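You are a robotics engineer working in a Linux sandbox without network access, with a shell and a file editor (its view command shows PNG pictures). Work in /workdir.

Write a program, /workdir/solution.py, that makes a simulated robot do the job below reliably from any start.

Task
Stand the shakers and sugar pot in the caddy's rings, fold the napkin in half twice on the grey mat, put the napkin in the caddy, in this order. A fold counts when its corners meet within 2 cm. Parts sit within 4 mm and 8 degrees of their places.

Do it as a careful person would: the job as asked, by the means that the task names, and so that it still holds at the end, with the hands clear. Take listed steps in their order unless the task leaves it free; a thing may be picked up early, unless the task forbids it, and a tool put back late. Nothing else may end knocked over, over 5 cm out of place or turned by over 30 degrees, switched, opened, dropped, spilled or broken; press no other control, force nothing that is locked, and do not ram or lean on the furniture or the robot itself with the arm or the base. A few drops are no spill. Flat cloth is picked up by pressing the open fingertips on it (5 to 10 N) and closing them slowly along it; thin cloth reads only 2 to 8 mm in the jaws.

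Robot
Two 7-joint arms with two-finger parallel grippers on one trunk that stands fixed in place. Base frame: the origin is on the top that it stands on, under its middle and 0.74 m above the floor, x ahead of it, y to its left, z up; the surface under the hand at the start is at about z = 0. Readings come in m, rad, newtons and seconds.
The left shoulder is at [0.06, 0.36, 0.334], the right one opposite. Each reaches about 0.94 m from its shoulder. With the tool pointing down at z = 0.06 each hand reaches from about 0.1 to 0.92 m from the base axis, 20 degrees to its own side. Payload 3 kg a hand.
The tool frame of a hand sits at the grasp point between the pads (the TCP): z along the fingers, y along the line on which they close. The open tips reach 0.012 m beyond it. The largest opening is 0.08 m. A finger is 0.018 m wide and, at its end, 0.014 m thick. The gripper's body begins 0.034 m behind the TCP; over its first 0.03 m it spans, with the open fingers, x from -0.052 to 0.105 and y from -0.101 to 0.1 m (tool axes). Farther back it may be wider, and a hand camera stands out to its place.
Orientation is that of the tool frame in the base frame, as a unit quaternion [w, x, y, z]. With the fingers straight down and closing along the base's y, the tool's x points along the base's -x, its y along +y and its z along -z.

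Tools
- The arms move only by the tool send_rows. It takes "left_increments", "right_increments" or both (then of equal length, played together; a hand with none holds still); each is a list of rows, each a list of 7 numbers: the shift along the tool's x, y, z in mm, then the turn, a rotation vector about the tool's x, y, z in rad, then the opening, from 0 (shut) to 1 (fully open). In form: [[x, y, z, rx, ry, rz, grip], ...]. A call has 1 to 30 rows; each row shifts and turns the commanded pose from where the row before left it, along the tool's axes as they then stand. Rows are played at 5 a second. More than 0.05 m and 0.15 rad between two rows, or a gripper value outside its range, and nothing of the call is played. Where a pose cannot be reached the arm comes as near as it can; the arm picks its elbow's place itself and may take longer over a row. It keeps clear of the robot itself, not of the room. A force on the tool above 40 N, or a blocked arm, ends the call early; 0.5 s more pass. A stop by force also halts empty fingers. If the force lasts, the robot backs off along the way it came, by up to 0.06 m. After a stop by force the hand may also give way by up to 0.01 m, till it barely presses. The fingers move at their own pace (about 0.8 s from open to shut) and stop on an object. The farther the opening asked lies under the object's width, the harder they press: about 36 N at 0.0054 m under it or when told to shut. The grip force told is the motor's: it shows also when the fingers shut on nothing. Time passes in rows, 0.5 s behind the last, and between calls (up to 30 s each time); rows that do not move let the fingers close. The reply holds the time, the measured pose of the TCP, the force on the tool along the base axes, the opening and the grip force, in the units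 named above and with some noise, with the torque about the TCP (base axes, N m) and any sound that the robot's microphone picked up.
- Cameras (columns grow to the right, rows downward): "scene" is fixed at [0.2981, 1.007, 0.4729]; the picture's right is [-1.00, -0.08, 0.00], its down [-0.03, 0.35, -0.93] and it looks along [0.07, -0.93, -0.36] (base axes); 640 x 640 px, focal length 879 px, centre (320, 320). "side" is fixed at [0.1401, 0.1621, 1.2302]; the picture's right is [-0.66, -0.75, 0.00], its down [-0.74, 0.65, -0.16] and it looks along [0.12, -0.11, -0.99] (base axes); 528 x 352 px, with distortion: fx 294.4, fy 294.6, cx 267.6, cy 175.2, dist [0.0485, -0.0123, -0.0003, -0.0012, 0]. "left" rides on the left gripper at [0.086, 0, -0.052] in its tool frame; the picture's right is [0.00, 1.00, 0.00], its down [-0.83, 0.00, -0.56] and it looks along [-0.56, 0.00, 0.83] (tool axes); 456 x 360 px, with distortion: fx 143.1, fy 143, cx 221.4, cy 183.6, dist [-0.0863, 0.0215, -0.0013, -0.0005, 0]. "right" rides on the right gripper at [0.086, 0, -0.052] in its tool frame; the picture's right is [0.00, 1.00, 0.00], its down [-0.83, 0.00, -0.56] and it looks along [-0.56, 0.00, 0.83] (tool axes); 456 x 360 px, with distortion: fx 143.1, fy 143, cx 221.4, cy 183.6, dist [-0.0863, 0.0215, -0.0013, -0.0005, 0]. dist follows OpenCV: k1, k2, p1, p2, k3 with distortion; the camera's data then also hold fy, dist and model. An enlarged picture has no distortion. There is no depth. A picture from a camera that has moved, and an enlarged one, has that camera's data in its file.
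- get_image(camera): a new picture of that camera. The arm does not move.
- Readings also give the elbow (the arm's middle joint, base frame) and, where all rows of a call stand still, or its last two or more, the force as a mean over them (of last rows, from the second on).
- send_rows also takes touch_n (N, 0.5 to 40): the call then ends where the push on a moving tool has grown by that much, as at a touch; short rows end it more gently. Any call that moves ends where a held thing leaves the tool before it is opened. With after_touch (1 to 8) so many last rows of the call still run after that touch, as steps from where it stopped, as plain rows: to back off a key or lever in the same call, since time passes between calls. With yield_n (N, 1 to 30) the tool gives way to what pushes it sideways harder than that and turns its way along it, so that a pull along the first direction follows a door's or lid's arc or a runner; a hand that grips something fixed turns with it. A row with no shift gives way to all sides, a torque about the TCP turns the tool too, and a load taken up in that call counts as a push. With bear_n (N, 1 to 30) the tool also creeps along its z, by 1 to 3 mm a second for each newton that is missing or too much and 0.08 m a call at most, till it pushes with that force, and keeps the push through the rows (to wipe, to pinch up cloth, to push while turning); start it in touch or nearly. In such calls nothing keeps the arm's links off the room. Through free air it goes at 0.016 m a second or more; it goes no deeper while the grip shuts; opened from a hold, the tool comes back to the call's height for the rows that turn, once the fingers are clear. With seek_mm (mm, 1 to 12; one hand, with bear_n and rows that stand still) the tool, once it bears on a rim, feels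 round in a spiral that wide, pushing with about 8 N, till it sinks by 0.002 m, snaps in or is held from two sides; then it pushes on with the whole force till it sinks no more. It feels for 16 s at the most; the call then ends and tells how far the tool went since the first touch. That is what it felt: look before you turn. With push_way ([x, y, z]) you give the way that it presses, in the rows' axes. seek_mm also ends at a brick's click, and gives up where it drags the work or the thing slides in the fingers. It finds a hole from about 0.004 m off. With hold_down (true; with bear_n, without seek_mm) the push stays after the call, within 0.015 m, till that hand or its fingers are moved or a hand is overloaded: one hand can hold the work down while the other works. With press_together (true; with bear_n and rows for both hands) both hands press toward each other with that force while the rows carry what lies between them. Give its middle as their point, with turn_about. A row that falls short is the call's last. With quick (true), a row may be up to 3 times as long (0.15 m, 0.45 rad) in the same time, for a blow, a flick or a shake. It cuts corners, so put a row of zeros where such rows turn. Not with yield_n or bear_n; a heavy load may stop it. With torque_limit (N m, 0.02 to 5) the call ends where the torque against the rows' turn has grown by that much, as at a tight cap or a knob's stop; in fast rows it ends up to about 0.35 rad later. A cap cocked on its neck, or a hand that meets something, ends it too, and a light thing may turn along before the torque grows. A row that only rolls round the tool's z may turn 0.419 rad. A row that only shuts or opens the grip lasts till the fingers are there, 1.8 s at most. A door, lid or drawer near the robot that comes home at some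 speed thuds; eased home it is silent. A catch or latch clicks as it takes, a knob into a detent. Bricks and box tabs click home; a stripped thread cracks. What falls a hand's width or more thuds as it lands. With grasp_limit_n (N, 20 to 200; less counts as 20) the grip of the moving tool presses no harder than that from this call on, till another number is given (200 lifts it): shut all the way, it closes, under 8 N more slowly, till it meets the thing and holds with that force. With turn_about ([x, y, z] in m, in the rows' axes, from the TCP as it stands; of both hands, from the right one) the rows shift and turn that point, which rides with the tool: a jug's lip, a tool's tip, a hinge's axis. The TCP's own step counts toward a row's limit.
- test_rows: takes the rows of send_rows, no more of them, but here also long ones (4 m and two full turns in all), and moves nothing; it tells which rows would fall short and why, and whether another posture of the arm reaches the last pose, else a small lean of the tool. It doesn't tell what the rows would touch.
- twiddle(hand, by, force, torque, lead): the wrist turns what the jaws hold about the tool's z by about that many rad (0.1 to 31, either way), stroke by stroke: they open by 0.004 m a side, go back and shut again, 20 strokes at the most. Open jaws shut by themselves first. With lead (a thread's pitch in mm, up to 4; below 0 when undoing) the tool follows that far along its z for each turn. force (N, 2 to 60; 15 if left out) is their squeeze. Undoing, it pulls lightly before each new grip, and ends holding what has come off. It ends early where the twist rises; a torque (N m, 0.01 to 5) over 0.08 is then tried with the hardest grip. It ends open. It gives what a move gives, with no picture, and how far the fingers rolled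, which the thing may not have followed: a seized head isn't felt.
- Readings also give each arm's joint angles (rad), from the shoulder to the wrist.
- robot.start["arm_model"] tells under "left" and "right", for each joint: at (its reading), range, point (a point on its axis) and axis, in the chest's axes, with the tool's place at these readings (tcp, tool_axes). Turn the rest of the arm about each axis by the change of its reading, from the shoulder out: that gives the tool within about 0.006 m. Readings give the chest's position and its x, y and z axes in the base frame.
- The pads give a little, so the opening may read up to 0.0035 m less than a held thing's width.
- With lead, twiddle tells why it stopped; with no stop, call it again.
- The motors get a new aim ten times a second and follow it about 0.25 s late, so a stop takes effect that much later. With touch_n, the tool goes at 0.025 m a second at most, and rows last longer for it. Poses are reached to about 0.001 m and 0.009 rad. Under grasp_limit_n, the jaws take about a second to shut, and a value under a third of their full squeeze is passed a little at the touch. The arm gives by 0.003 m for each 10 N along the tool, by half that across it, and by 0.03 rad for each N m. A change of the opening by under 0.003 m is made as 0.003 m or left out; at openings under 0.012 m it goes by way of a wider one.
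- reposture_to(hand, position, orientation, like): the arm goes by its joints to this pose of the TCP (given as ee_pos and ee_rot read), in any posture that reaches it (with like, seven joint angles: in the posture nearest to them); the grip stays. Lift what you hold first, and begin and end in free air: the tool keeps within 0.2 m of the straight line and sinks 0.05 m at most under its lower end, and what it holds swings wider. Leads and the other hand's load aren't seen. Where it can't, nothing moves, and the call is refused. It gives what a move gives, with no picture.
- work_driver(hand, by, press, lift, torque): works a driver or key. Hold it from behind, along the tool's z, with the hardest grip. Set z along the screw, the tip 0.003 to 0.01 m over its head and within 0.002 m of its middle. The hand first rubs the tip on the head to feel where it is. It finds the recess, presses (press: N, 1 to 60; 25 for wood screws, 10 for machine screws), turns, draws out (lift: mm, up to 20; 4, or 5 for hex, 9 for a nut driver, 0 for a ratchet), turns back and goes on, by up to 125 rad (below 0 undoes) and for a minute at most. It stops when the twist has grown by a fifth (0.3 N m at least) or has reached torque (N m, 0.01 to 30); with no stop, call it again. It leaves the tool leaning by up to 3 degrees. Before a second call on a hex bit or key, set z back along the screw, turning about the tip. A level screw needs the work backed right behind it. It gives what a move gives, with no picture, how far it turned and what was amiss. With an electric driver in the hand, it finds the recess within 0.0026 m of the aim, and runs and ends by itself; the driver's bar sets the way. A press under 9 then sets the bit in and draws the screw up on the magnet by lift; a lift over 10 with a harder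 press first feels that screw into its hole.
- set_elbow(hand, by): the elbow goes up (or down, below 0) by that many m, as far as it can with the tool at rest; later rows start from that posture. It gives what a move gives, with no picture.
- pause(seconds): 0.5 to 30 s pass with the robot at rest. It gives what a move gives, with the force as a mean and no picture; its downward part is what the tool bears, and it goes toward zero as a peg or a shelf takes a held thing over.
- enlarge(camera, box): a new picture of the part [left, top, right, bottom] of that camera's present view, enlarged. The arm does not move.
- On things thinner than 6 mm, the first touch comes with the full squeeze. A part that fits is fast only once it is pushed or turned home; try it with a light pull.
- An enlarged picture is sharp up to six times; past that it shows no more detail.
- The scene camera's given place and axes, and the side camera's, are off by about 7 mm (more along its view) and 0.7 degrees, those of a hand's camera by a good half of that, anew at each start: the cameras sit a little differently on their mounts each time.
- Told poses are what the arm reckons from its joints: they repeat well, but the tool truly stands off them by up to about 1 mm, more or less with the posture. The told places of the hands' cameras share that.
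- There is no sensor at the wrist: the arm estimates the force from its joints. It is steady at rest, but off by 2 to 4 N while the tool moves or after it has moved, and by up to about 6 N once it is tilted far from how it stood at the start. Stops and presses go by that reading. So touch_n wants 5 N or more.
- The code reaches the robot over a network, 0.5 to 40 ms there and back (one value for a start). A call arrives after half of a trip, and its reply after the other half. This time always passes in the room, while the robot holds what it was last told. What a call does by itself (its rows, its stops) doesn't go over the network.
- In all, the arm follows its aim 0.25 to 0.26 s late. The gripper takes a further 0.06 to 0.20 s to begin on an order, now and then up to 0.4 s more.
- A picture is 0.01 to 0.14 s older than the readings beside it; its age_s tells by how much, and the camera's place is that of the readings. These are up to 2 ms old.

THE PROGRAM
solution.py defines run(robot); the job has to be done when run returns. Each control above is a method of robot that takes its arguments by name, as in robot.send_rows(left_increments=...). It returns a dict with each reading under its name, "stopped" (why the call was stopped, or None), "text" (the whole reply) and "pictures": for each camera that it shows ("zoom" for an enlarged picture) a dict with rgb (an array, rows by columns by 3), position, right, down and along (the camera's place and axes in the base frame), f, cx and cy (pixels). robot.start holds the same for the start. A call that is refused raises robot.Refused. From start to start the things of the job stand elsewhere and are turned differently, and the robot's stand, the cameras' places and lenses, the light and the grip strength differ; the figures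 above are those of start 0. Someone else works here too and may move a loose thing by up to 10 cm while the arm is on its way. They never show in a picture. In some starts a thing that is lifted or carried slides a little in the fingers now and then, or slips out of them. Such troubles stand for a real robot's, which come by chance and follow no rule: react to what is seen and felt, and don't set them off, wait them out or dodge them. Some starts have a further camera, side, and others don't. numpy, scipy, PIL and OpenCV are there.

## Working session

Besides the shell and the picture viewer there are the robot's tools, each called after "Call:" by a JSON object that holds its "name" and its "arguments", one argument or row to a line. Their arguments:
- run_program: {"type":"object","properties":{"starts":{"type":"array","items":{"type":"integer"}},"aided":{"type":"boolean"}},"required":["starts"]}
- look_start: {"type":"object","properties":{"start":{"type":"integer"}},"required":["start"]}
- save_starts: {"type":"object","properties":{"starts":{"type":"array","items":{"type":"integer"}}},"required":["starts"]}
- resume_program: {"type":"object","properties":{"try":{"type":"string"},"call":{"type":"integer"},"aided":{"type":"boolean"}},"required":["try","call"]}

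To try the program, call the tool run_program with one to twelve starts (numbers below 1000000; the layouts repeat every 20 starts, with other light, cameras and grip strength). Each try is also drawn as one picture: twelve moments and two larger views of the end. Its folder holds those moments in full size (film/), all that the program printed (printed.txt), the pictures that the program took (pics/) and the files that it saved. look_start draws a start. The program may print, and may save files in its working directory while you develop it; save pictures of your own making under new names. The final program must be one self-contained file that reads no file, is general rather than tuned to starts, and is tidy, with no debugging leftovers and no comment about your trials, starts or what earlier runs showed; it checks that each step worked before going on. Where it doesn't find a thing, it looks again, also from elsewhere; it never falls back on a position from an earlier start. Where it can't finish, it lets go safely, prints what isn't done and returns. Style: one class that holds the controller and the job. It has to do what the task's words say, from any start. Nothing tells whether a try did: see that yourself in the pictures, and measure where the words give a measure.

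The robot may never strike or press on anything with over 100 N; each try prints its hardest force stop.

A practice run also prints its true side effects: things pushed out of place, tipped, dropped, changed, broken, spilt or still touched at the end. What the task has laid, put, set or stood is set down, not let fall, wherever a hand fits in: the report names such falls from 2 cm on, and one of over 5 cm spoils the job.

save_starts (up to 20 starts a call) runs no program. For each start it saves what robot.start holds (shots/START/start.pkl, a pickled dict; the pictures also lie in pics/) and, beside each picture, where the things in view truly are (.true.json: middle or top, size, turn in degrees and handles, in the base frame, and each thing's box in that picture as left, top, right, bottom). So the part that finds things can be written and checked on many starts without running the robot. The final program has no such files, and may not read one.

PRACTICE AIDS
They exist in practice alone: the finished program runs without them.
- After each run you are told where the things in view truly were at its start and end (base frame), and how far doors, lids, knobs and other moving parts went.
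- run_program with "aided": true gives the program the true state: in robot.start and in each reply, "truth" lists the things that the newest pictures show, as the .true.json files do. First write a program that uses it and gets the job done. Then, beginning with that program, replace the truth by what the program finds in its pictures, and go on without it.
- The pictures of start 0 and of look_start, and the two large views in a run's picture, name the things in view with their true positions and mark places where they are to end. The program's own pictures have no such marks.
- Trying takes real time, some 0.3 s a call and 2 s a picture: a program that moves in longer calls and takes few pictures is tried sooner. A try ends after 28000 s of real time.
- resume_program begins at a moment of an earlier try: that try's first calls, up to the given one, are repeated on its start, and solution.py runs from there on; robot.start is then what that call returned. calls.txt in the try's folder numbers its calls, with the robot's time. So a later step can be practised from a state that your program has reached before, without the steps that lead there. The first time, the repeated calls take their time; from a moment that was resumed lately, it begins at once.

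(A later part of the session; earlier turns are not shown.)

View /workdir/v/m.png

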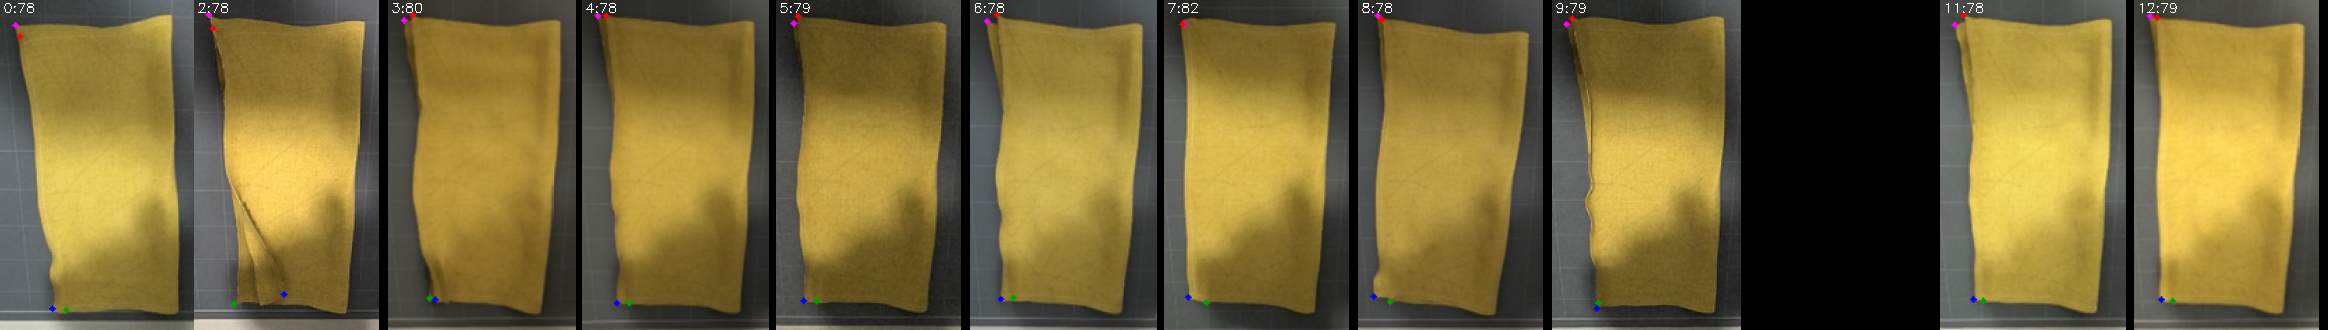

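```bash
cd /workdir; ls; wc -l src/*.py dev.py e.py; cat mk.sh; cat e.py
```

```text
base.py
dev.py
e.py
f1.py
f2.py
f3.py
k4.py
k5.py
kin.py
kl.sh
ks.py
lg.sh
lib.py
mk.sh
mont.py
mounts018.pkl
nv.py
nv2.py
ortho.py
pics
pk.py
pv.py
runs
rv.py
shots
solution.py
src
st.py
start0
t.py
t_cal.py
v
   11 src/00_head.py
   38 src/05_const.py
   70 src/10_geom.py
  122 src/20_pics.py
  184 src/30_things.py
  151 src/40_napkin.py
   43 src/45_hand.py
  183 src/60_ctrl.py
  250 src/70_stand.py
  391 src/80_napkin.py
   76 dev.py
    8 e.py
 1527 total
cd /workdir; cat src/[0-8]*.py dev.py e.py > solution.py; python3 -c "import ast;ast.parse(open('solution.py').read())"; python3 -m pyflakes solution.py 2>/dev/null | grep -v "imported but\|redefinition" | head
F1 = [(.028, .009), (.035, .009), (.035, .018), (.035, .03)]
F2 = [(.028, (.012, .031)), (.04, (.012, .031)), (.034, (.012, .014))]
@guarded
def run(robot):
    global CLEAN, DOUBLE_FLAP, DOUBLE_MARGINS
    job = begin(robot); k = [0, 2, 3, 4, 5, 6, 7, 8, 9, 10, 11, 12].index(layout(job))
    CLEAN = F1[k % 4]; DOUBLE_FLAP, DOUBLE_MARGINS = F2[k % 3]; print("VAR", CLEAN, F2[k % 3])
    skip_things(job); job.serve_napkin()
```

```bash
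cd /workdir; cat src/00_head.py src/05_const.py src/10_geom.py src/20_pics.py
```

```text
"""Set the caddy: shakers and sugar pot into their rings, then the napkin, folded twice, into the tray."""
from collections import namedtuple

import cv2
import numpy as np
from scipy import ndimage
from scipy.optimize import least_squares, minimize
from scipy.spatial.transform import Rotation

HANDS = ("left", "right")
UP = np.array([0.0, 0.0, 1.0])
OTHER = {"left": "right", "right": "left"}
FULL_OPENING, CLEAR_HEIGHT, STEEP = 0.08, 0.15, 0.9
WRIST_MIDDLE, WRIST_RANGE = {"left": -0.785, "right": 0.785}, 2.7
SURVEY_POSES = (("right", (0.27, 0.24), (0.09, -0.28)), ("right", (0.27, 0.24), (0.05, -0.08)),
                ("left", (0.27, 0.24), (0.15, 0.23)), ("right", (0.3, -0.15), (0.12, -0.15)),
                ("left", (0.45, 0.2), (0.0, 0.12)), ("right", (0.4, -0.15), (0.03, 0.15)))

# The caddy's shape in its own frame: origin in the tray's middle, rings toward -x.
TRAY_HALF, TRAY_WALL, CADDY_FLOOR, CADDY_TOP = 0.1155, 0.004, 0.005, 0.026
RING_WALL = 0.0027
RINGS = (("shaker", (-0.147, -0.0777), 0.019), ("sugar pot", (-0.147, 0.0), 0.026),
         ("shaker", (-0.147, 0.0777), 0.019))

# Outline (radius, height) of each thing, rims seen from the side, and its coloured band.
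THINGS = {
    "shaker": {"radius": 0.017, "hold": 0.049, "band": (0.036, 0.046), "rims": ((0.0158, 0.0555),),
               "outline": ((0.0165, 0.0), (0.017, 0.05), (0.0158, 0.0655), (0.012, 0.07), (0.007, 0.073))},
    "sugar pot": {"radius": 0.024, "hold": 0.046, "band": (0.016, 0.034), "rims": ((0.022, 0.049), (0.022, 0.053)),
                  "outline": ((0.0235, 0.0), (0.024, 0.045), (0.022, 0.053))},
}
THING_TOP = 0.073
ANY_YAW = (None, *np.arange(24) * np.pi / 12)
Thing = namedtuple("Thing", "kind place yaw floor")
Corner = namedtuple("Corner", "point inward merit index")
NAPKIN = 0.335
# A grip: where the inner fingertip stands, the level direction from the outer tip to it, the direction along the edge
# away from the corner, how far that place is from the edge (flap) and from the corner (margin), and the tips' gap.
Grip = namedtuple("Grip", "place inward along rotation flap margin gap")
MARGIN, FLAP, RUN_UP = 0.018, 0.028, 0.021
# Two layers are pinched deeper, and farther from their open corner. Four are pinched with both tips on the cloth.
DOUBLE_FLAP, DOUBLE_MARGINS = 0.034, (0.012, 0.031)
STACK_FLAP, STACK_MARGINS, STACK_GAP = 0.079, (0.016, 0.024), 0.06
# The tool's height with its fingertips on the bare mat, and how much lower it aims to press them on with some 7 N.
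TIP_HEIGHT, PRESS, TIP_THICKNESS = 0.012, 0.002, 0.014
# A layer of the cloth, lying loose and under a fingertip.
LAYER, SQUASHED = 0.002, 0.0008
# The arc on which a held edge comes down: how far short of its place, and how high.
ARC = ((0.07, 0.112), (0.044, 0.082), (0.02, 0.047), (0.006, 0.022), (0.001, 0.012))


# ---------------------------------------------------------------- geometry

def unit(v):
    v = np.asarray(v, float)
    return v / (np.linalg.norm(v, axis=-1, keepdims=True) + 1e-12)


def length(v):
    return float(np.linalg.norm(v))


def heading(v):
    return float(np.arctan2(v[1], v[0]))


def direction(angle):
    return np.stack([np.cos(angle), np.sin(angle)], -1)


def left_of(v):
    return np.array([-v[1], v[0]])


def wrap(angle):
    return (angle + np.pi) % (2 * np.pi) - np.pi


def at(xy, z):
    """Points of the plane, put at a height."""
    xy = np.asarray(xy, float)[..., :2]
    return np.concatenate([xy, np.broadcast_to(z, xy.shape[:-1])[..., None]], -1)


def pointing_down(yaw=0.0, pitch=0.0):
    """Tool orientation; its back faces yaw (the camera the other way) and the wrist leans back by pitch."""
    return Rotation.from_euler("ZY", [yaw, pitch]) * Rotation.from_matrix(np.diag([-1.0, 1.0, -1.0]))


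def leaning(rot, angle, toward):
    """The same tool orientation with the wrist leant toward a level direction."""
    return Rotation.from_rotvec(angle * at(left_of(unit(toward)), 0.0)) * rot


def in_frame(frame, local):
    """Base-frame place of points given in a level frame (x, y, angle)."""
    along = direction(frame[2])
    local = np.asarray(local, float)
    return frame[:2] + local[..., :1] * along + local[..., 1:] * left_of(along)


def turned(v, angle):
    return in_frame(np.array([0.0, 0.0, angle]), v)


def rectangle(box):
    """Corners, anticlockwise, of (x, y, angle, length, width)."""
    along = direction(box[2])
    signs = np.array([[-1, -1], [1, -1], [1, 1], [-1, 1]]) / 2
    return np.array(box[:2]) + signs[:, :1] * box[3] * along + signs[:, 1:] * box[4] * left_of(along)


def bounding_box(points):
    """Smallest (x, y, angle, length, width) round some points, with the angle nearest to the base's x."""
    centre, size, angle = cv2.minAreaRect(np.float32(points) * 1000)
    quarters = round(angle / 90)
    size = size[::-1] if quarters % 2 else size
    return np.array([centre[0] / 1000, centre[1] / 1000, np.radians(angle - 90 * quarters),
                     size[0] / 1000, size[1] / 1000])


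# ---------------------------------------------------------------- pictures

def make_view(picture, mount=np.zeros(6)):
    """A picture with its camera, corrected by the mount's error (shift, turn) in the camera's own axes."""
    axes = np.array([picture["right"], picture["down"], picture["along"]], float).T
    return {"picture": picture, "rgb": np.float32(picture["rgb"]), "f": picture["f"],
            "centre": np.array([picture["cx"], picture["cy"]]) - 0.5,
            "eye": np.array(picture["position"]) + axes @ mount[:3],
            "axes": axes @ Rotation.from_rotvec(mount[3:]).as_matrix()}


def project(view, points):
    local = (points - view["eye"]) @ view["axes"]
    return view["f"] * local[..., :2] / np.maximum(local[..., 2:], 1e-4) + view["centre"]


def on_plane(view, pixels, z=0.0):
    rays = at((pixels - view["centre"]) / view["f"], 1.0) @ view["axes"].T
    return (view["eye"] + rays * ((z - view["eye"][2]) / rays[..., 2:]))[..., :2]


def sample(image, pixels):
    """The picture's values at any array of pixel places; NaN outside of it."""
    flat = np.float32(np.clip(pixels, -1e4, 1e4)).reshape(-1, 2)
    padded = np.concatenate([flat, np.zeros((-len(flat) % 1024, 2), np.float32)]).reshape(-1, 1024, 2)
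    values = cv2.remap(image, padded, None, cv2.INTER_LINEAR, borderMode=cv2.BORDER_CONSTANT,
                       borderValue=(np.nan,) * 4)
    return values.reshape((-1,) + image.shape[2:])[:len(flat)].reshape(pixels.shape[:-1] + image.shape[2:])


def floor_grid(low, high, cell):
    return np.stack(np.meshgrid(np.arange(low[0], high[0], cell), np.arange(low[1], high[1], cell),
                                indexing="ij"), -1)


def log_colour(view, blur):
    return np.log(cv2.GaussianBlur(view["rgb"], (0, 0), blur) + 6.0)


def largest_blob(mask):
    labels, count = ndimage.label(mask)
    if count == 0:
        return mask
    return labels == 1 + np.argmax(np.bincount(labels.ravel())[1:])


def disc(radius):
    return cv2.getStructuringElement(cv2.MORPH_ELLIPSE, (2 * radius + 1, 2 * radius + 1))


def opened(mask, radius):
    return cv2.morphologyEx(np.uint8(mask), cv2.MORPH_OPEN, disc(radius)) > 0


def closed(mask, radius):
    return cv2.morphologyEx(np.uint8(mask), cv2.MORPH_CLOSE, disc(radius)) > 0


def steps_across(view, image, points, normals, reach, least):
    """Pixels where the image rises most steeply near 3D points along their normals, and which were found."""
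    offsets = np.arange(-reach, reach + 1e-6, 0.0005)
    profiles = sample(image, project(view, points[:, None] + offsets[:, None] * normals[:, None]))
    slopes = np.nan_to_num(profiles[:, 4:] - profiles[:, :-4])
    best = np.clip(np.argmax(slopes, 1), 1, slopes.shape[1] - 2)
    before, peak, after = (slopes[np.arange(len(best)), best + k] for k in (-1, 0, 1))
    shift = np.clip((after - before) / (2 * (2 * peak - before - after) + 1e-9), -1, 1)
    found = (peak > least) & (peak >= np.maximum(before, after))
    return project(view, points + (offsets[best + 2] + 0.0005 * shift)[:, None] * normals), found


# ---------------------------------------------------------------- the mat, and the cameras' mounts

def find_mat(view):
    """The big patch that is bluer than the table, as a box; None if there is none."""
    grid = floor_grid((0.0, -0.8), (0.85, 0.3), 0.003)
    colour = sample(log_colour(view, 1.5), project(view, at(grid, 0.0)))
    blue, green = colour[..., 2] - colour[..., 0], colour[..., 1] - (colour[..., 0] + colour[..., 2]) / 2
    plain = (np.abs(blue) < 0.45) & (np.abs(green) < 0.16)
    if plain.sum() < 5000:
        return None
    level = cv2.threshold(np.uint8((blue[plain] + 0.5) * 255), 0, 255, cv2.THRESH_OTSU)[0] / 255 - 0.5
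    blob = largest_blob(opened(closed(plain & (blue > level), 2), 12))
    if blob.sum() < 5000:
        return None
    box = bounding_box(grid[blob])
    return box if blob.sum() * 0.003 ** 2 > 0.7 * box[3] * box[4] else None


def fit_mounts(pictures, mat):
    """Fit the mat's box and each hand camera's mount to the mat's edges in (hand, picture) pairs."""
    def mount(x, hand):
        return x[5:11] if hand == "left" else x[11:17]

    def sides(box):
        corners = rectangle(box)
        edges = np.roll(corners, -1, 0) - corners
        return corners, edges, unit(edges[:, ::-1] * [1, -1])

    def misses(x, seen):
        corners, _, normals = sides(x[:5])
        off = [((on_plane(make_view(picture, mount(x, hand)), pixels) - corners[side]) * normals[side]).sum(1)
               for hand, picture, pixels, side in seen]
        return np.concatenate(off + [x[5:] * np.tile([0.05] * 3 + [0.03] * 3, 2)]) * 1000

    x = np.r_[mat, np.zeros(12)]
    side = np.repeat(np.arange(4), 40)
    part = np.tile(np.linspace(0.04, 0.96, 40), 4)[:, None]
    for reach in (0.03, 0.01, 0.004):
        corners, edges, normals = sides(x[:5])
        seen = []
        for hand, picture in pictures:
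            view = make_view(picture, mount(x, hand))
            grey = cv2.GaussianBlur(view["rgb"].mean(2), (0, 0), 0.8)
            pixels, found = steps_across(view, grey, at(corners[side] + part * edges[side], 0.0),
                                         at(normals[side], 0.0), reach, 8.0)
            seen.append((hand, {**picture, "rgb": 0}, pixels[found], side[found]))
        x = least_squares(misses, x, args=(seen,), loss="soft_l1" if reach > 0.02 else "cauchy",
                          f_scale=reach * 120, x_scale=0.003, max_nfev=25).x
    share = np.sum(np.abs(misses(x, seen)[:-12]) < 1.0) / (len(side) * len(pictures))
    return x[:5], {hand: mount(x, hand) for hand in HANDS}, share
```

```bash
cd /workdir; cat src/40_napkin.py src/45_hand.py src/60_ctrl.py
```

```text
# ---------------------------------------------------------------- the napkin

def cloth_mask(view):
    """The pixels that have the napkin's yellow."""
    tint = tints(view, 0.7)
    return (tint[..., 1] > 0.42) & (tint[..., 0] < 0.1 + 0.2 * tint[..., 1])


def hide_caddy(view, mask, caddy):
    """A mask without the pixels that the caddy's rings and walls cover, or their mirror image in its floor."""
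    mask, side = np.uint8(mask), 2 * TRAY_HALF + 0.006
    boxes = [(*in_frame(caddy, (-0.145, 0.0)), caddy[2], 0.072, 0.212)]
    boxes += [(*caddy[:2] + (TRAY_HALF - TRAY_WALL / 2) * direction(angle), angle, TRAY_WALL + 0.006, side)
              for angle in caddy[2] + np.arange(4) * np.pi / 2]
    for box in boxes:
        corners = np.concatenate([at(rectangle(box), z) for z in (2 * CADDY_FLOOR - CADDY_TOP, CADDY_TOP)])
        cv2.fillConvexPoly(mask, cv2.convexHull(np.int32(project(view, corners).round().clip(-5000, 5000))), 0)
    return mask > 0


def outline_of(view, mask, z):
    """The rim of the largest patch of a mask, laid on a level plane: anticlockwise, a point to the millimetre."""
    patch = largest_blob(opened(closed(mask, 1), 1))
    if patch.sum() < 300:
        return None
    fine = cv2.resize(cv2.GaussianBlur(np.float32(patch), (0, 0), 0.7), None, fx=2, fy=2) > 0.5
    rim = max(cv2.findContours(np.uint8(fine), cv2.RETR_EXTERNAL, cv2.CHAIN_APPROX_NONE)[0], key=len)[:, 0]
    rim = on_plane(view, ndimage.gaussian_filter1d(rim / 2 - 0.25, 1.5, axis=0, mode="wrap"), z)
    rim = rim if cv2.contourArea(np.float32(rim), True) > 0 else rim[::-1]
    along = np.r_[0.0, np.cumsum(np.linalg.norm(np.diff(rim, axis=0), axis=1))]
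    return np.stack([np.interp(np.arange(0, along[-1], 0.001), along, axis) for axis in rim.T], 1)


def area_of(outline):
    return cv2.contourArea(np.float32(outline))


def corners_of(outline):
    """The outline's sharp points and blunt extremes, each with its inward direction and how like a corner it is."""
    def bend(span):
        ahead, behind = np.roll(outline, -span, 0) - outline, outline - np.roll(outline, span, 0)
        return wrap(np.arctan2(*ahead.T[::-1]) - np.arctan2(*behind.T[::-1]))

    def leg(index, way):
        points = outline[(index + way * np.arange(4, 26)) % len(outline)]
        return points.mean(0), unit(points[-6:].mean(0) - points[:6].mean(0))

    sharpness = bend(10) + bend(24)
    hull = cv2.convexHull(np.float32(outline))
    corners = []
    for index in np.flatnonzero((sharpness == ndimage.maximum_filter1d(sharpness, 50, mode="wrap")) & (sharpness > 1.3)):
        (a, ahead), (b, behind) = leg(index, 1), leg(index, -1)
        angle = np.arccos(np.clip(ahead @ behind, -1, 1))
        inward, point = unit(ahead + behind), outline[index]
        blunt = 0.01
        if 0.6 < angle < 2.4:
            meet = a + np.linalg.solve(np.array([ahead, -behind]).T, b - a)[0] * ahead
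            blunt = length(meet - point)
            point = meet if blunt < 0.004 else point
        sunk = max(0.0, cv2.pointPolygonTest(hull, tuple(point), True))
        flaws = np.array([(angle - np.pi / 2) / 0.6, (bend(45)[index] - np.pi / 2) / 0.9, blunt / 0.006, sunk / 0.02])
        if flaws @ flaws < 2.0:
            corners.append(Corner(point, inward, np.exp(-flaws @ flaws), index))
    for outward in direction(bounding_box(outline)[2] + np.array([1, 3, 5, 7]) * np.pi / 4):
        index = np.argmax(outline @ outward)
        if all(length(corner.point - outline[index]) > 0.035 for corner in corners):
            corners.append(Corner(outline[index], -outward, 0.0, index))
    return corners


def corner_toward(outline, outward):
    """Where the edges meet at the corner that lies farthest in a direction, whatever the tip itself does."""
    tip = np.argmax(outline @ outward)
    legs = [outline[(tip + way * np.arange(14, 60)) % len(outline)] for way in (1, -1)]
    ways = [unit(leg[-15:].mean(0) - leg[:15].mean(0)) for leg in legs]
    if abs(ways[0] @ ways[1]) > 0.6:
        return outline[tip]
    reach = np.linalg.solve(np.array([ways[0], -ways[1]]).T, legs[1].mean(0) - legs[0].mean(0))[0]
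    return legs[0].mean(0) + reach * ways[0]


def quadrangle(outline):
    """The corners of a folded napkin: near right, far right, far left, near left."""
    angle = bounding_box(outline)[2]
    return np.array([corner_toward(outline, direction(angle + k * np.pi / 4)) for k in (-3, -1, 1, 3)])


def sides_of(points):
    return np.linalg.norm(np.roll(points, -1, 0) - points, axis=1)


def is_folded(outline, folds):
    """Whether an outline is that of the napkin folded in half once or twice, with its corners together."""
    corners = quadrangle(outline)
    excess = sides_of(corners) - NAPKIN * np.array([1 / folds, 0.5] * 2)
    print("shape", folds, (corners * 1000).round().astype(int).tolist(), (excess * 1000).round(), round(area_of(outline) / area_of(corners), 3))
    return -0.03 < excess.min() and excess.max() < 0.025 and abs(area_of(outline) / area_of(corners) - 1) < 0.1


def edge_offset(view, point, outward, z, reach=0.025):
    """How far beyond a point the cloth ends, over a finger's width; None if it doesn't end within reach."""
    out = np.arange(-reach, reach, 0.0005)
    band = point + out[:, None] * outward + np.linspace(-0.008, 0.008, 9)[:, None, None] * left_of(outward)
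    cloth = sample(np.float32(cloth_mask(view)), project(view, at(band, z))) > 0.5
    ends = [out[np.flatnonzero(row)[-1]] for row in cloth if row.any() and not row[-1]]
    return float(np.median(ends)) if len(ends) > 4 else None


def shifted(grip, inward=0.0, along=0.0):
    return grip._replace(place=grip.place + inward * grip.inward + along * grip.along)


def back_to_back(grips):
    """Grips close together, with the hands' backs facing and their wrists leant apart as far as they need."""
    pitch = np.interp(length(grips["right"].place - grips["left"].place), (0.1, 0.15), (0.33, 0.13))
    return {hand: grip._replace(rotation=pointing_down(heading(grip.along), -pitch - more))
            for (hand, grip), more in zip(grips.items(), (0.02, -0.02))}


def short_edge_grips(ends, flap, margins, gap):
    """Grips for the left and the right hand at the ends of a folded napkin's far edge."""
    along = unit(ends[1] - ends[0])
    inward = -left_of(along)
    return back_to_back({hand: Grip(end + way * margin * along + flap * inward, inward, way * along, None, flap, margin, gap)
                         for hand, end, way, margin in zip(HANDS, ends, (1, -1), margins)})


def over_edge(grips, ends):
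    """The same grips, moved so that the edge which they hold will end on a line between two points."""
    along, (left, right) = unit(ends[1] - ends[0]), grips.values()
    span = min(length(right.place - left.place), length(ends[1] - ends[0]) - left.margin - right.margin)
    middle = np.mean(ends, 0) + (left.margin - right.margin) / 2 * along
    return {hand: grip._replace(place=middle + way * span / 2 * along + grip.flap * left_of(along),
                                inward=-left_of(along), along=-way * along,
                                rotation=Rotation.from_euler("z", heading(-way * along) - heading(grip.along)) * grip.rotation)
            for (hand, grip), way in zip(grips.items(), (-1, 1))}


def waypoint(grip, ahead, z, opening=0.0, tilt=0.0):
    """The hand some way inward of a grip, with its tips at a height and the inner one higher than the other by tilt."""
    height = TIP_HEIGHT + abs(grip.rotation.apply([0.008, 0.0, 0.0])[2]) + z
    lean = tilt / (max(opening, 0.02) + TIP_THICKNESS)
    return at(grip.place + ahead * grip.inward, height), leaning(grip.rotation, lean, -grip.inward), opening


def astride(grip, layers=1, part=1.0, z=0.0):
    """The waypoint with the inner fingertip pressed on the cloth, and the outer one a part of its gap away."""
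    step = SQUASHED * layers * (grip.gap > grip.flap)
    return waypoint(grip, -part * grip.gap / 2, SQUASHED * layers - 0.4 * step - PRESS + z, part * grip.gap, step)


# ---------------------------------------------------------------- the hand's room

def hand_points(opening):
    """Points on the fingers, body, camera and wrist, in the tool frame."""
    def block(xs, ys, zs):
        return np.stack(np.meshgrid(xs, ys, zs), -1).reshape(-1, 3)

    across = np.linspace(-0.101, 0.101, 15)
    parts = [block((-0.009, 0.009), np.outer((-1, 1), (opening / 2, opening / 2 + thick)).ravel(), z)
             for z, thick in ((0.012, 0.014), (-0.011, 0.02), (-0.034, 0.028))]
    parts += [block((-0.02, 0.0, 0.02), across, -0.034), block((-0.032, 0.032), across, (-0.05, -0.08, -0.11)),
              block(-0.052, (-0.02, 0.02), (-0.05, -0.085)),
              block((0.05, 0.07, 0.088, 0.105), (-0.015, 0.015), (-0.047, -0.066))]
    parts += [circle(np.zeros(2), 0.05, z, 10)[0] for z in (-0.12, -0.17, -0.22, -0.27)]
    return np.concatenate(parts)


def clearance(points, posts, fence):
    """Least distance of some points from upright posts (x, y, radius, bottom, top) and from the plane x = fence."""
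    posts = np.asarray(posts, float)[:, None]
    beside = np.linalg.norm(points[:, :2] - posts[..., :2], axis=2) - posts[..., 2]
    above = np.maximum(points[:, 2] - posts[..., 4], posts[..., 3] - points[:, 2])
    return min(np.maximum(beside, above).min(), fence - points[:, 0].max())


def swept(points, poses):
    """Where points of the tool frame pass on the way through poses (position, rotation)."""
    passed = []
    for (a, first), (b, second) in zip(poses, poses[1:]):
        swing = (first.inv() * second).as_rotvec()
        for part in np.linspace(0, 1, 2 + int(length(b - a) / 0.015 + length(swing) / 0.15)):
            passed.append(a + part * (b - a) + (first * Rotation.from_rotvec(part * swing)).apply(points))
    return np.concatenate(passed)


def backed_off(position, rotation, distance=0.1):
    return position - rotation.apply(distance * UP)


def yaw_of(rotation):
    return heading(rotation.apply([-1.0, 0.0, 0.0]))


class CaddyJob:
    """The controller of the two arms and their cameras, and the steps of the job."""

    def __init__(self, robot):
        self.robot = robot
        self.reading = start = robot.start
        self.opening = {hand: FULL_OPENING for hand in HANDS}
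        self.shoulder = {hand: np.add(start["arm_model"][hand]["point"][0], start["chest position"]) for hand in HANDS}
        self.lens = {hand: (start["pictures"][hand], *self.pose(hand)) for hand in HANDS}
        self.mount = {hand: np.zeros(6) for hand in HANDS}
        self.mat = self.caddy = self.napkin = None
        self.loose, self.held = [], []
        self.filled = set()
        self.folds = 0
        self.tried = []

    # ------------------------------------------------------------ moving

    def position(self, hand):
        return np.array(self.reading[hand + "_ee_pos"])

    def rotation(self, hand):
        return Rotation.from_quat(np.roll(self.reading[hand + "_ee_rot"], -1))

    def width(self, hand):
        return self.reading[hand + "_grip_width"]

    def bearing(self, hand, place):
        """The direction in which a place lies from the hand's shoulder."""
        return heading(place[:2] - self.shoulder[hand][:2])

    def wrist_turn(self, hand, place, yaw):
        """How far the wrist is turned from the middle of its range with the hand's back facing yaw."""
        return wrap(yaw - self.bearing(hand, place) - WRIST_MIDDLE[hand])

    def reaches(self, hand, position, rotation):
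        """A quick estimate of whether the arm can take a pose."""
        wrist = backed_off(position, rotation, 0.207) - self.shoulder[hand]
        turn = self.wrist_turn(hand, position, yaw_of(rotation))
        apart = length((position - self.shoulder[OTHER[hand]])[:2])
        return length(wrist) < 0.79 and length(wrist[:2]) > 0.33 and abs(turn) < WRIST_RANGE and apart > 0.26

    def rows_for(self, paths, step, turn):
        """Rows that take hands together through waypoints (position, rotation, opening), and where each row ends.

        None keeps a part of a waypoint as it was.
        """
        now = {hand: (*self.pose(hand), self.opening[hand]) for hand in paths}
        rows, places = ({hand: [] for hand in paths} for _ in range(2))
        for leg in zip(*paths.values()):
            goal = {hand: [old if new is None else new for old, new in zip(now[hand], (*point, None, None))]
                    for hand, point in zip(paths, leg)}
            shift = {hand: goal[hand][0] - now[hand][0] for hand in paths}
            swing = {hand: (now[hand][1].inv() * goal[hand][1]).as_rotvec() for hand in paths}
            count = int(np.ceil(max(max(length(shift[hand]) / step, length(swing[hand]) / turn, 1) for hand in paths)))
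            for hand in paths:
                for k, opening in enumerate(np.linspace(now[hand][2], goal[hand][2], count + 1)[1:]):
                    rotation = now[hand][1] * Rotation.from_rotvec(swing[hand] * k / count)
                    rows[hand].append([*rotation.inv().apply(shift[hand]) * 1000 / count, *swing[hand] / count,
                                       np.clip(opening / FULL_OPENING, 0, 1)])
                    places[hand].append(now[hand][0] + shift[hand] * (k + 1) / count)
            now = goal
        return {hand: np.array(rows[hand]) for hand in paths}, places

    def move(self, paths, step=0.045, turn=0.14, **options):
        """Play waypoints. Returns whether an asked-for touch ended the move; any other stop is an error."""
        rows, places = self.rows_for(paths, step, turn)
        for first in range(0, len(next(iter(rows.values()))), 30):
            part = {hand: rows[hand][first:first + 30] for hand in paths}
            self.reading = self.robot.send_rows(**{hand + "_increments": part[hand].tolist() for hand in paths},
                                                **options)
            self.opening.update({hand: part[hand][-1, 6] * FULL_OPENING for hand in paths})
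            stopped = self.reading["stopped"]
            if stopped and ("as was asked" in stopped or "seek_mm" in options):
                return True
            if stopped:
                raise RuntimeError(stopped)
            if any(length(self.position(hand) - places[hand][first:first + 30][-1]) > 0.012 for hand in paths):
                raise RuntimeError("an arm fell short of its aim")
        return False

    def route(self, hand, start, end, height):
        """Poses from one to another: up to a height, across with the wrist turning inside its range, and down."""
        shoulder = self.shoulder[hand]
        first, last = (at(position, max(position[2], height)) for position, _ in (start, end))
        yaws = [self.bearing(hand, position) + WRIST_MIDDLE[hand] + self.wrist_turn(hand, position, yaw_of(rotation))
                for position, rotation in (start, end)]
        leans = [Rotation.from_euler("z", -yaw) * rotation for yaw, (_, rotation) in zip(yaws, (start, end))]
        halfway = Rotation.from_euler("z", np.mean(yaws)) * Rotation.concatenate(leans).mean()
        middle = (first + last) / 2 - shoulder
        middle[:2] *= max(1.0, min(0.42, *(length((p - shoulder)[:2]) for p in (first, last))) / length(middle[:2]))
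        return [(first, start[1]), (shoulder + middle, halfway), (last, end[1]), end]

    def pose(self, hand):
        return self.position(hand), self.rotation(hand)

    def travel(self, hand, position, rotation, opening=None, height=CLEAR_HEIGHT, step=0.045):
        up, across, *down = self.route(hand, self.pose(hand), (position, rotation), height)
        self.move({hand: [up, (*across, opening), *down]}, step)

    def lower(self, hand, height, force=6):
        """Go straight down toward a height until the tool or its load touches; whether it did."""
        return self.move({hand: [(at(self.position(hand), height),)]}, touch_n=force)

    def feasible(self, paths):
        rows, _ = self.rows_for(paths, 0.2, 0.6)
        reply = self.robot.test_rows(**{hand + "_increments": rows[hand].tolist() for hand in paths})
        return "fall short" not in reply["text"]

    def set_opening(self, openings, **options):
        self.move({hand: [(None, None, opening)] * 3 for hand, opening in openings.items()}, **options)

    def attempt(self, step, *arguments, **options):
        """Run a step; whether it went through without trouble."""
        try:
            step(*arguments, **options)
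        except (RuntimeError, self.robot.Refused) as trouble:
            print(f"Trouble: {trouble}")
            return False
        return True

    def settle_at(self, hand, position, rotation, opening):
        """Go to a pose in free air and see to it that the elbow stands upright there."""
        there = (length(self.position(hand) - position) < 0.02
                 or self.attempt(self.travel, hand, position, rotation, opening))
        if not there or np.abs(self.reading[hand + "_joint angles"])[[2, 4]].max() > 0.3:
            turn = self.wrist_turn(hand, position, yaw_of(rotation)) + WRIST_MIDDLE[hand]
            mirror = -1.0 if hand == "left" else 1.0
            self.reading = self.robot.reposture_to(
                hand=hand, position=position.tolist(), orientation=np.roll(rotation.as_quat(), 1).tolist(),
                like=[mirror * self.bearing(hand, position), 0.0, 0.0, 2.4, 0.0, 0.9, -mirror * turn])

    def park(self, hand):
        """Take a hand out of the other's way."""
        outward = 0.6 if hand == "left" else -0.6
        self.settle_at(hand, at(self.shoulder[hand][:2] + 0.38 * direction(outward), 0.3), pointing_down(outward),
                       FULL_OPENING)

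    # ------------------------------------------------------------ looking

    def look(self, hand, centre, half, top=0.0):
        """An enlarged view, by a hand's camera, of the box round a place on the table."""
        picture, position, rotation = self.lens[hand]
        points = np.array([at(centre[:2] + half * np.array([x, y]), z)
                           for x in (-1, 0, 1) for y in (-1, 0, 1) for z in (0.0, top)])
        as_at_start = position + (rotation * self.rotation(hand).inv()).apply(points - self.position(hand))
        lens = make_view(picture)
        rays = np.clip((project(lens, as_at_start) - lens["centre"]) / lens["f"], -2, 2)
        square = (rays ** 2).sum(1, keepdims=True)
        pixels = lens["centre"] + lens["f"] * rays * (1 + picture["dist"][0] * square + picture["dist"][1] * square ** 2)
        size = np.array(picture["rgb"].shape[1::-1])
        low = np.clip(pixels.min(0), 0, size - 40)
        box = np.r_[low, np.clip(pixels.max(0), low + 40, size)]
        zoom = self.robot.enlarge(camera=hand, box=box.astype(int).tolist())["pictures"]["zoom"]
        return make_view(zoom, self.mount[hand])

    def look_from_above(self, hand, centre, half, shift=(0.05, 0.0), yaw=0.0, pitch=0.3, top=0.0):
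        self.travel(hand, at(centre[:2] + np.array(shift), 0.33), pointing_down(yaw, pitch), FULL_OPENING)
        return self.look(hand, centre, half, top)

    def find_workplace(self):
        """Find the mat, and learn from its edges how the hands' cameras sit on their mounts."""
        self.park("left")
        for centre in ((0.4, -0.25), (0.4, -0.05), (0.4, -0.45), (0.35, 0.1)):
            mat = find_mat(self.look_from_above("right", np.array(centre), 0.45))
            if mat is not None:
                break
        else:
            raise RuntimeError("the mat wasn't found")
        pictures = []
        for hand, shift, yaw, pitch in (("right", (0.1, -0.11), 0.0, 0.45), ("right", (0.1, 0.13), 0.0, 0.35),
                                        ("right", (0.05, 0.08), np.pi / 2, 0.45), ("left", (0.02, 0.23), 0.0, 0.3),
                                        ("left", (0.02, 0.13), -np.pi / 2, 0.3)):
            if hand == "left":
                self.park("right")
            view = self.look_from_above(hand, mat, mat[3:] / 2 + 0.05, shift, yaw, pitch)
            pictures.append((hand, view["picture"]))
        self.mat, self.mount, share = fit_mounts(pictures, mat)
        if share < 0.4:
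            raise RuntimeError("the mat's edges weren't seen clearly")
        self.park("left")
```

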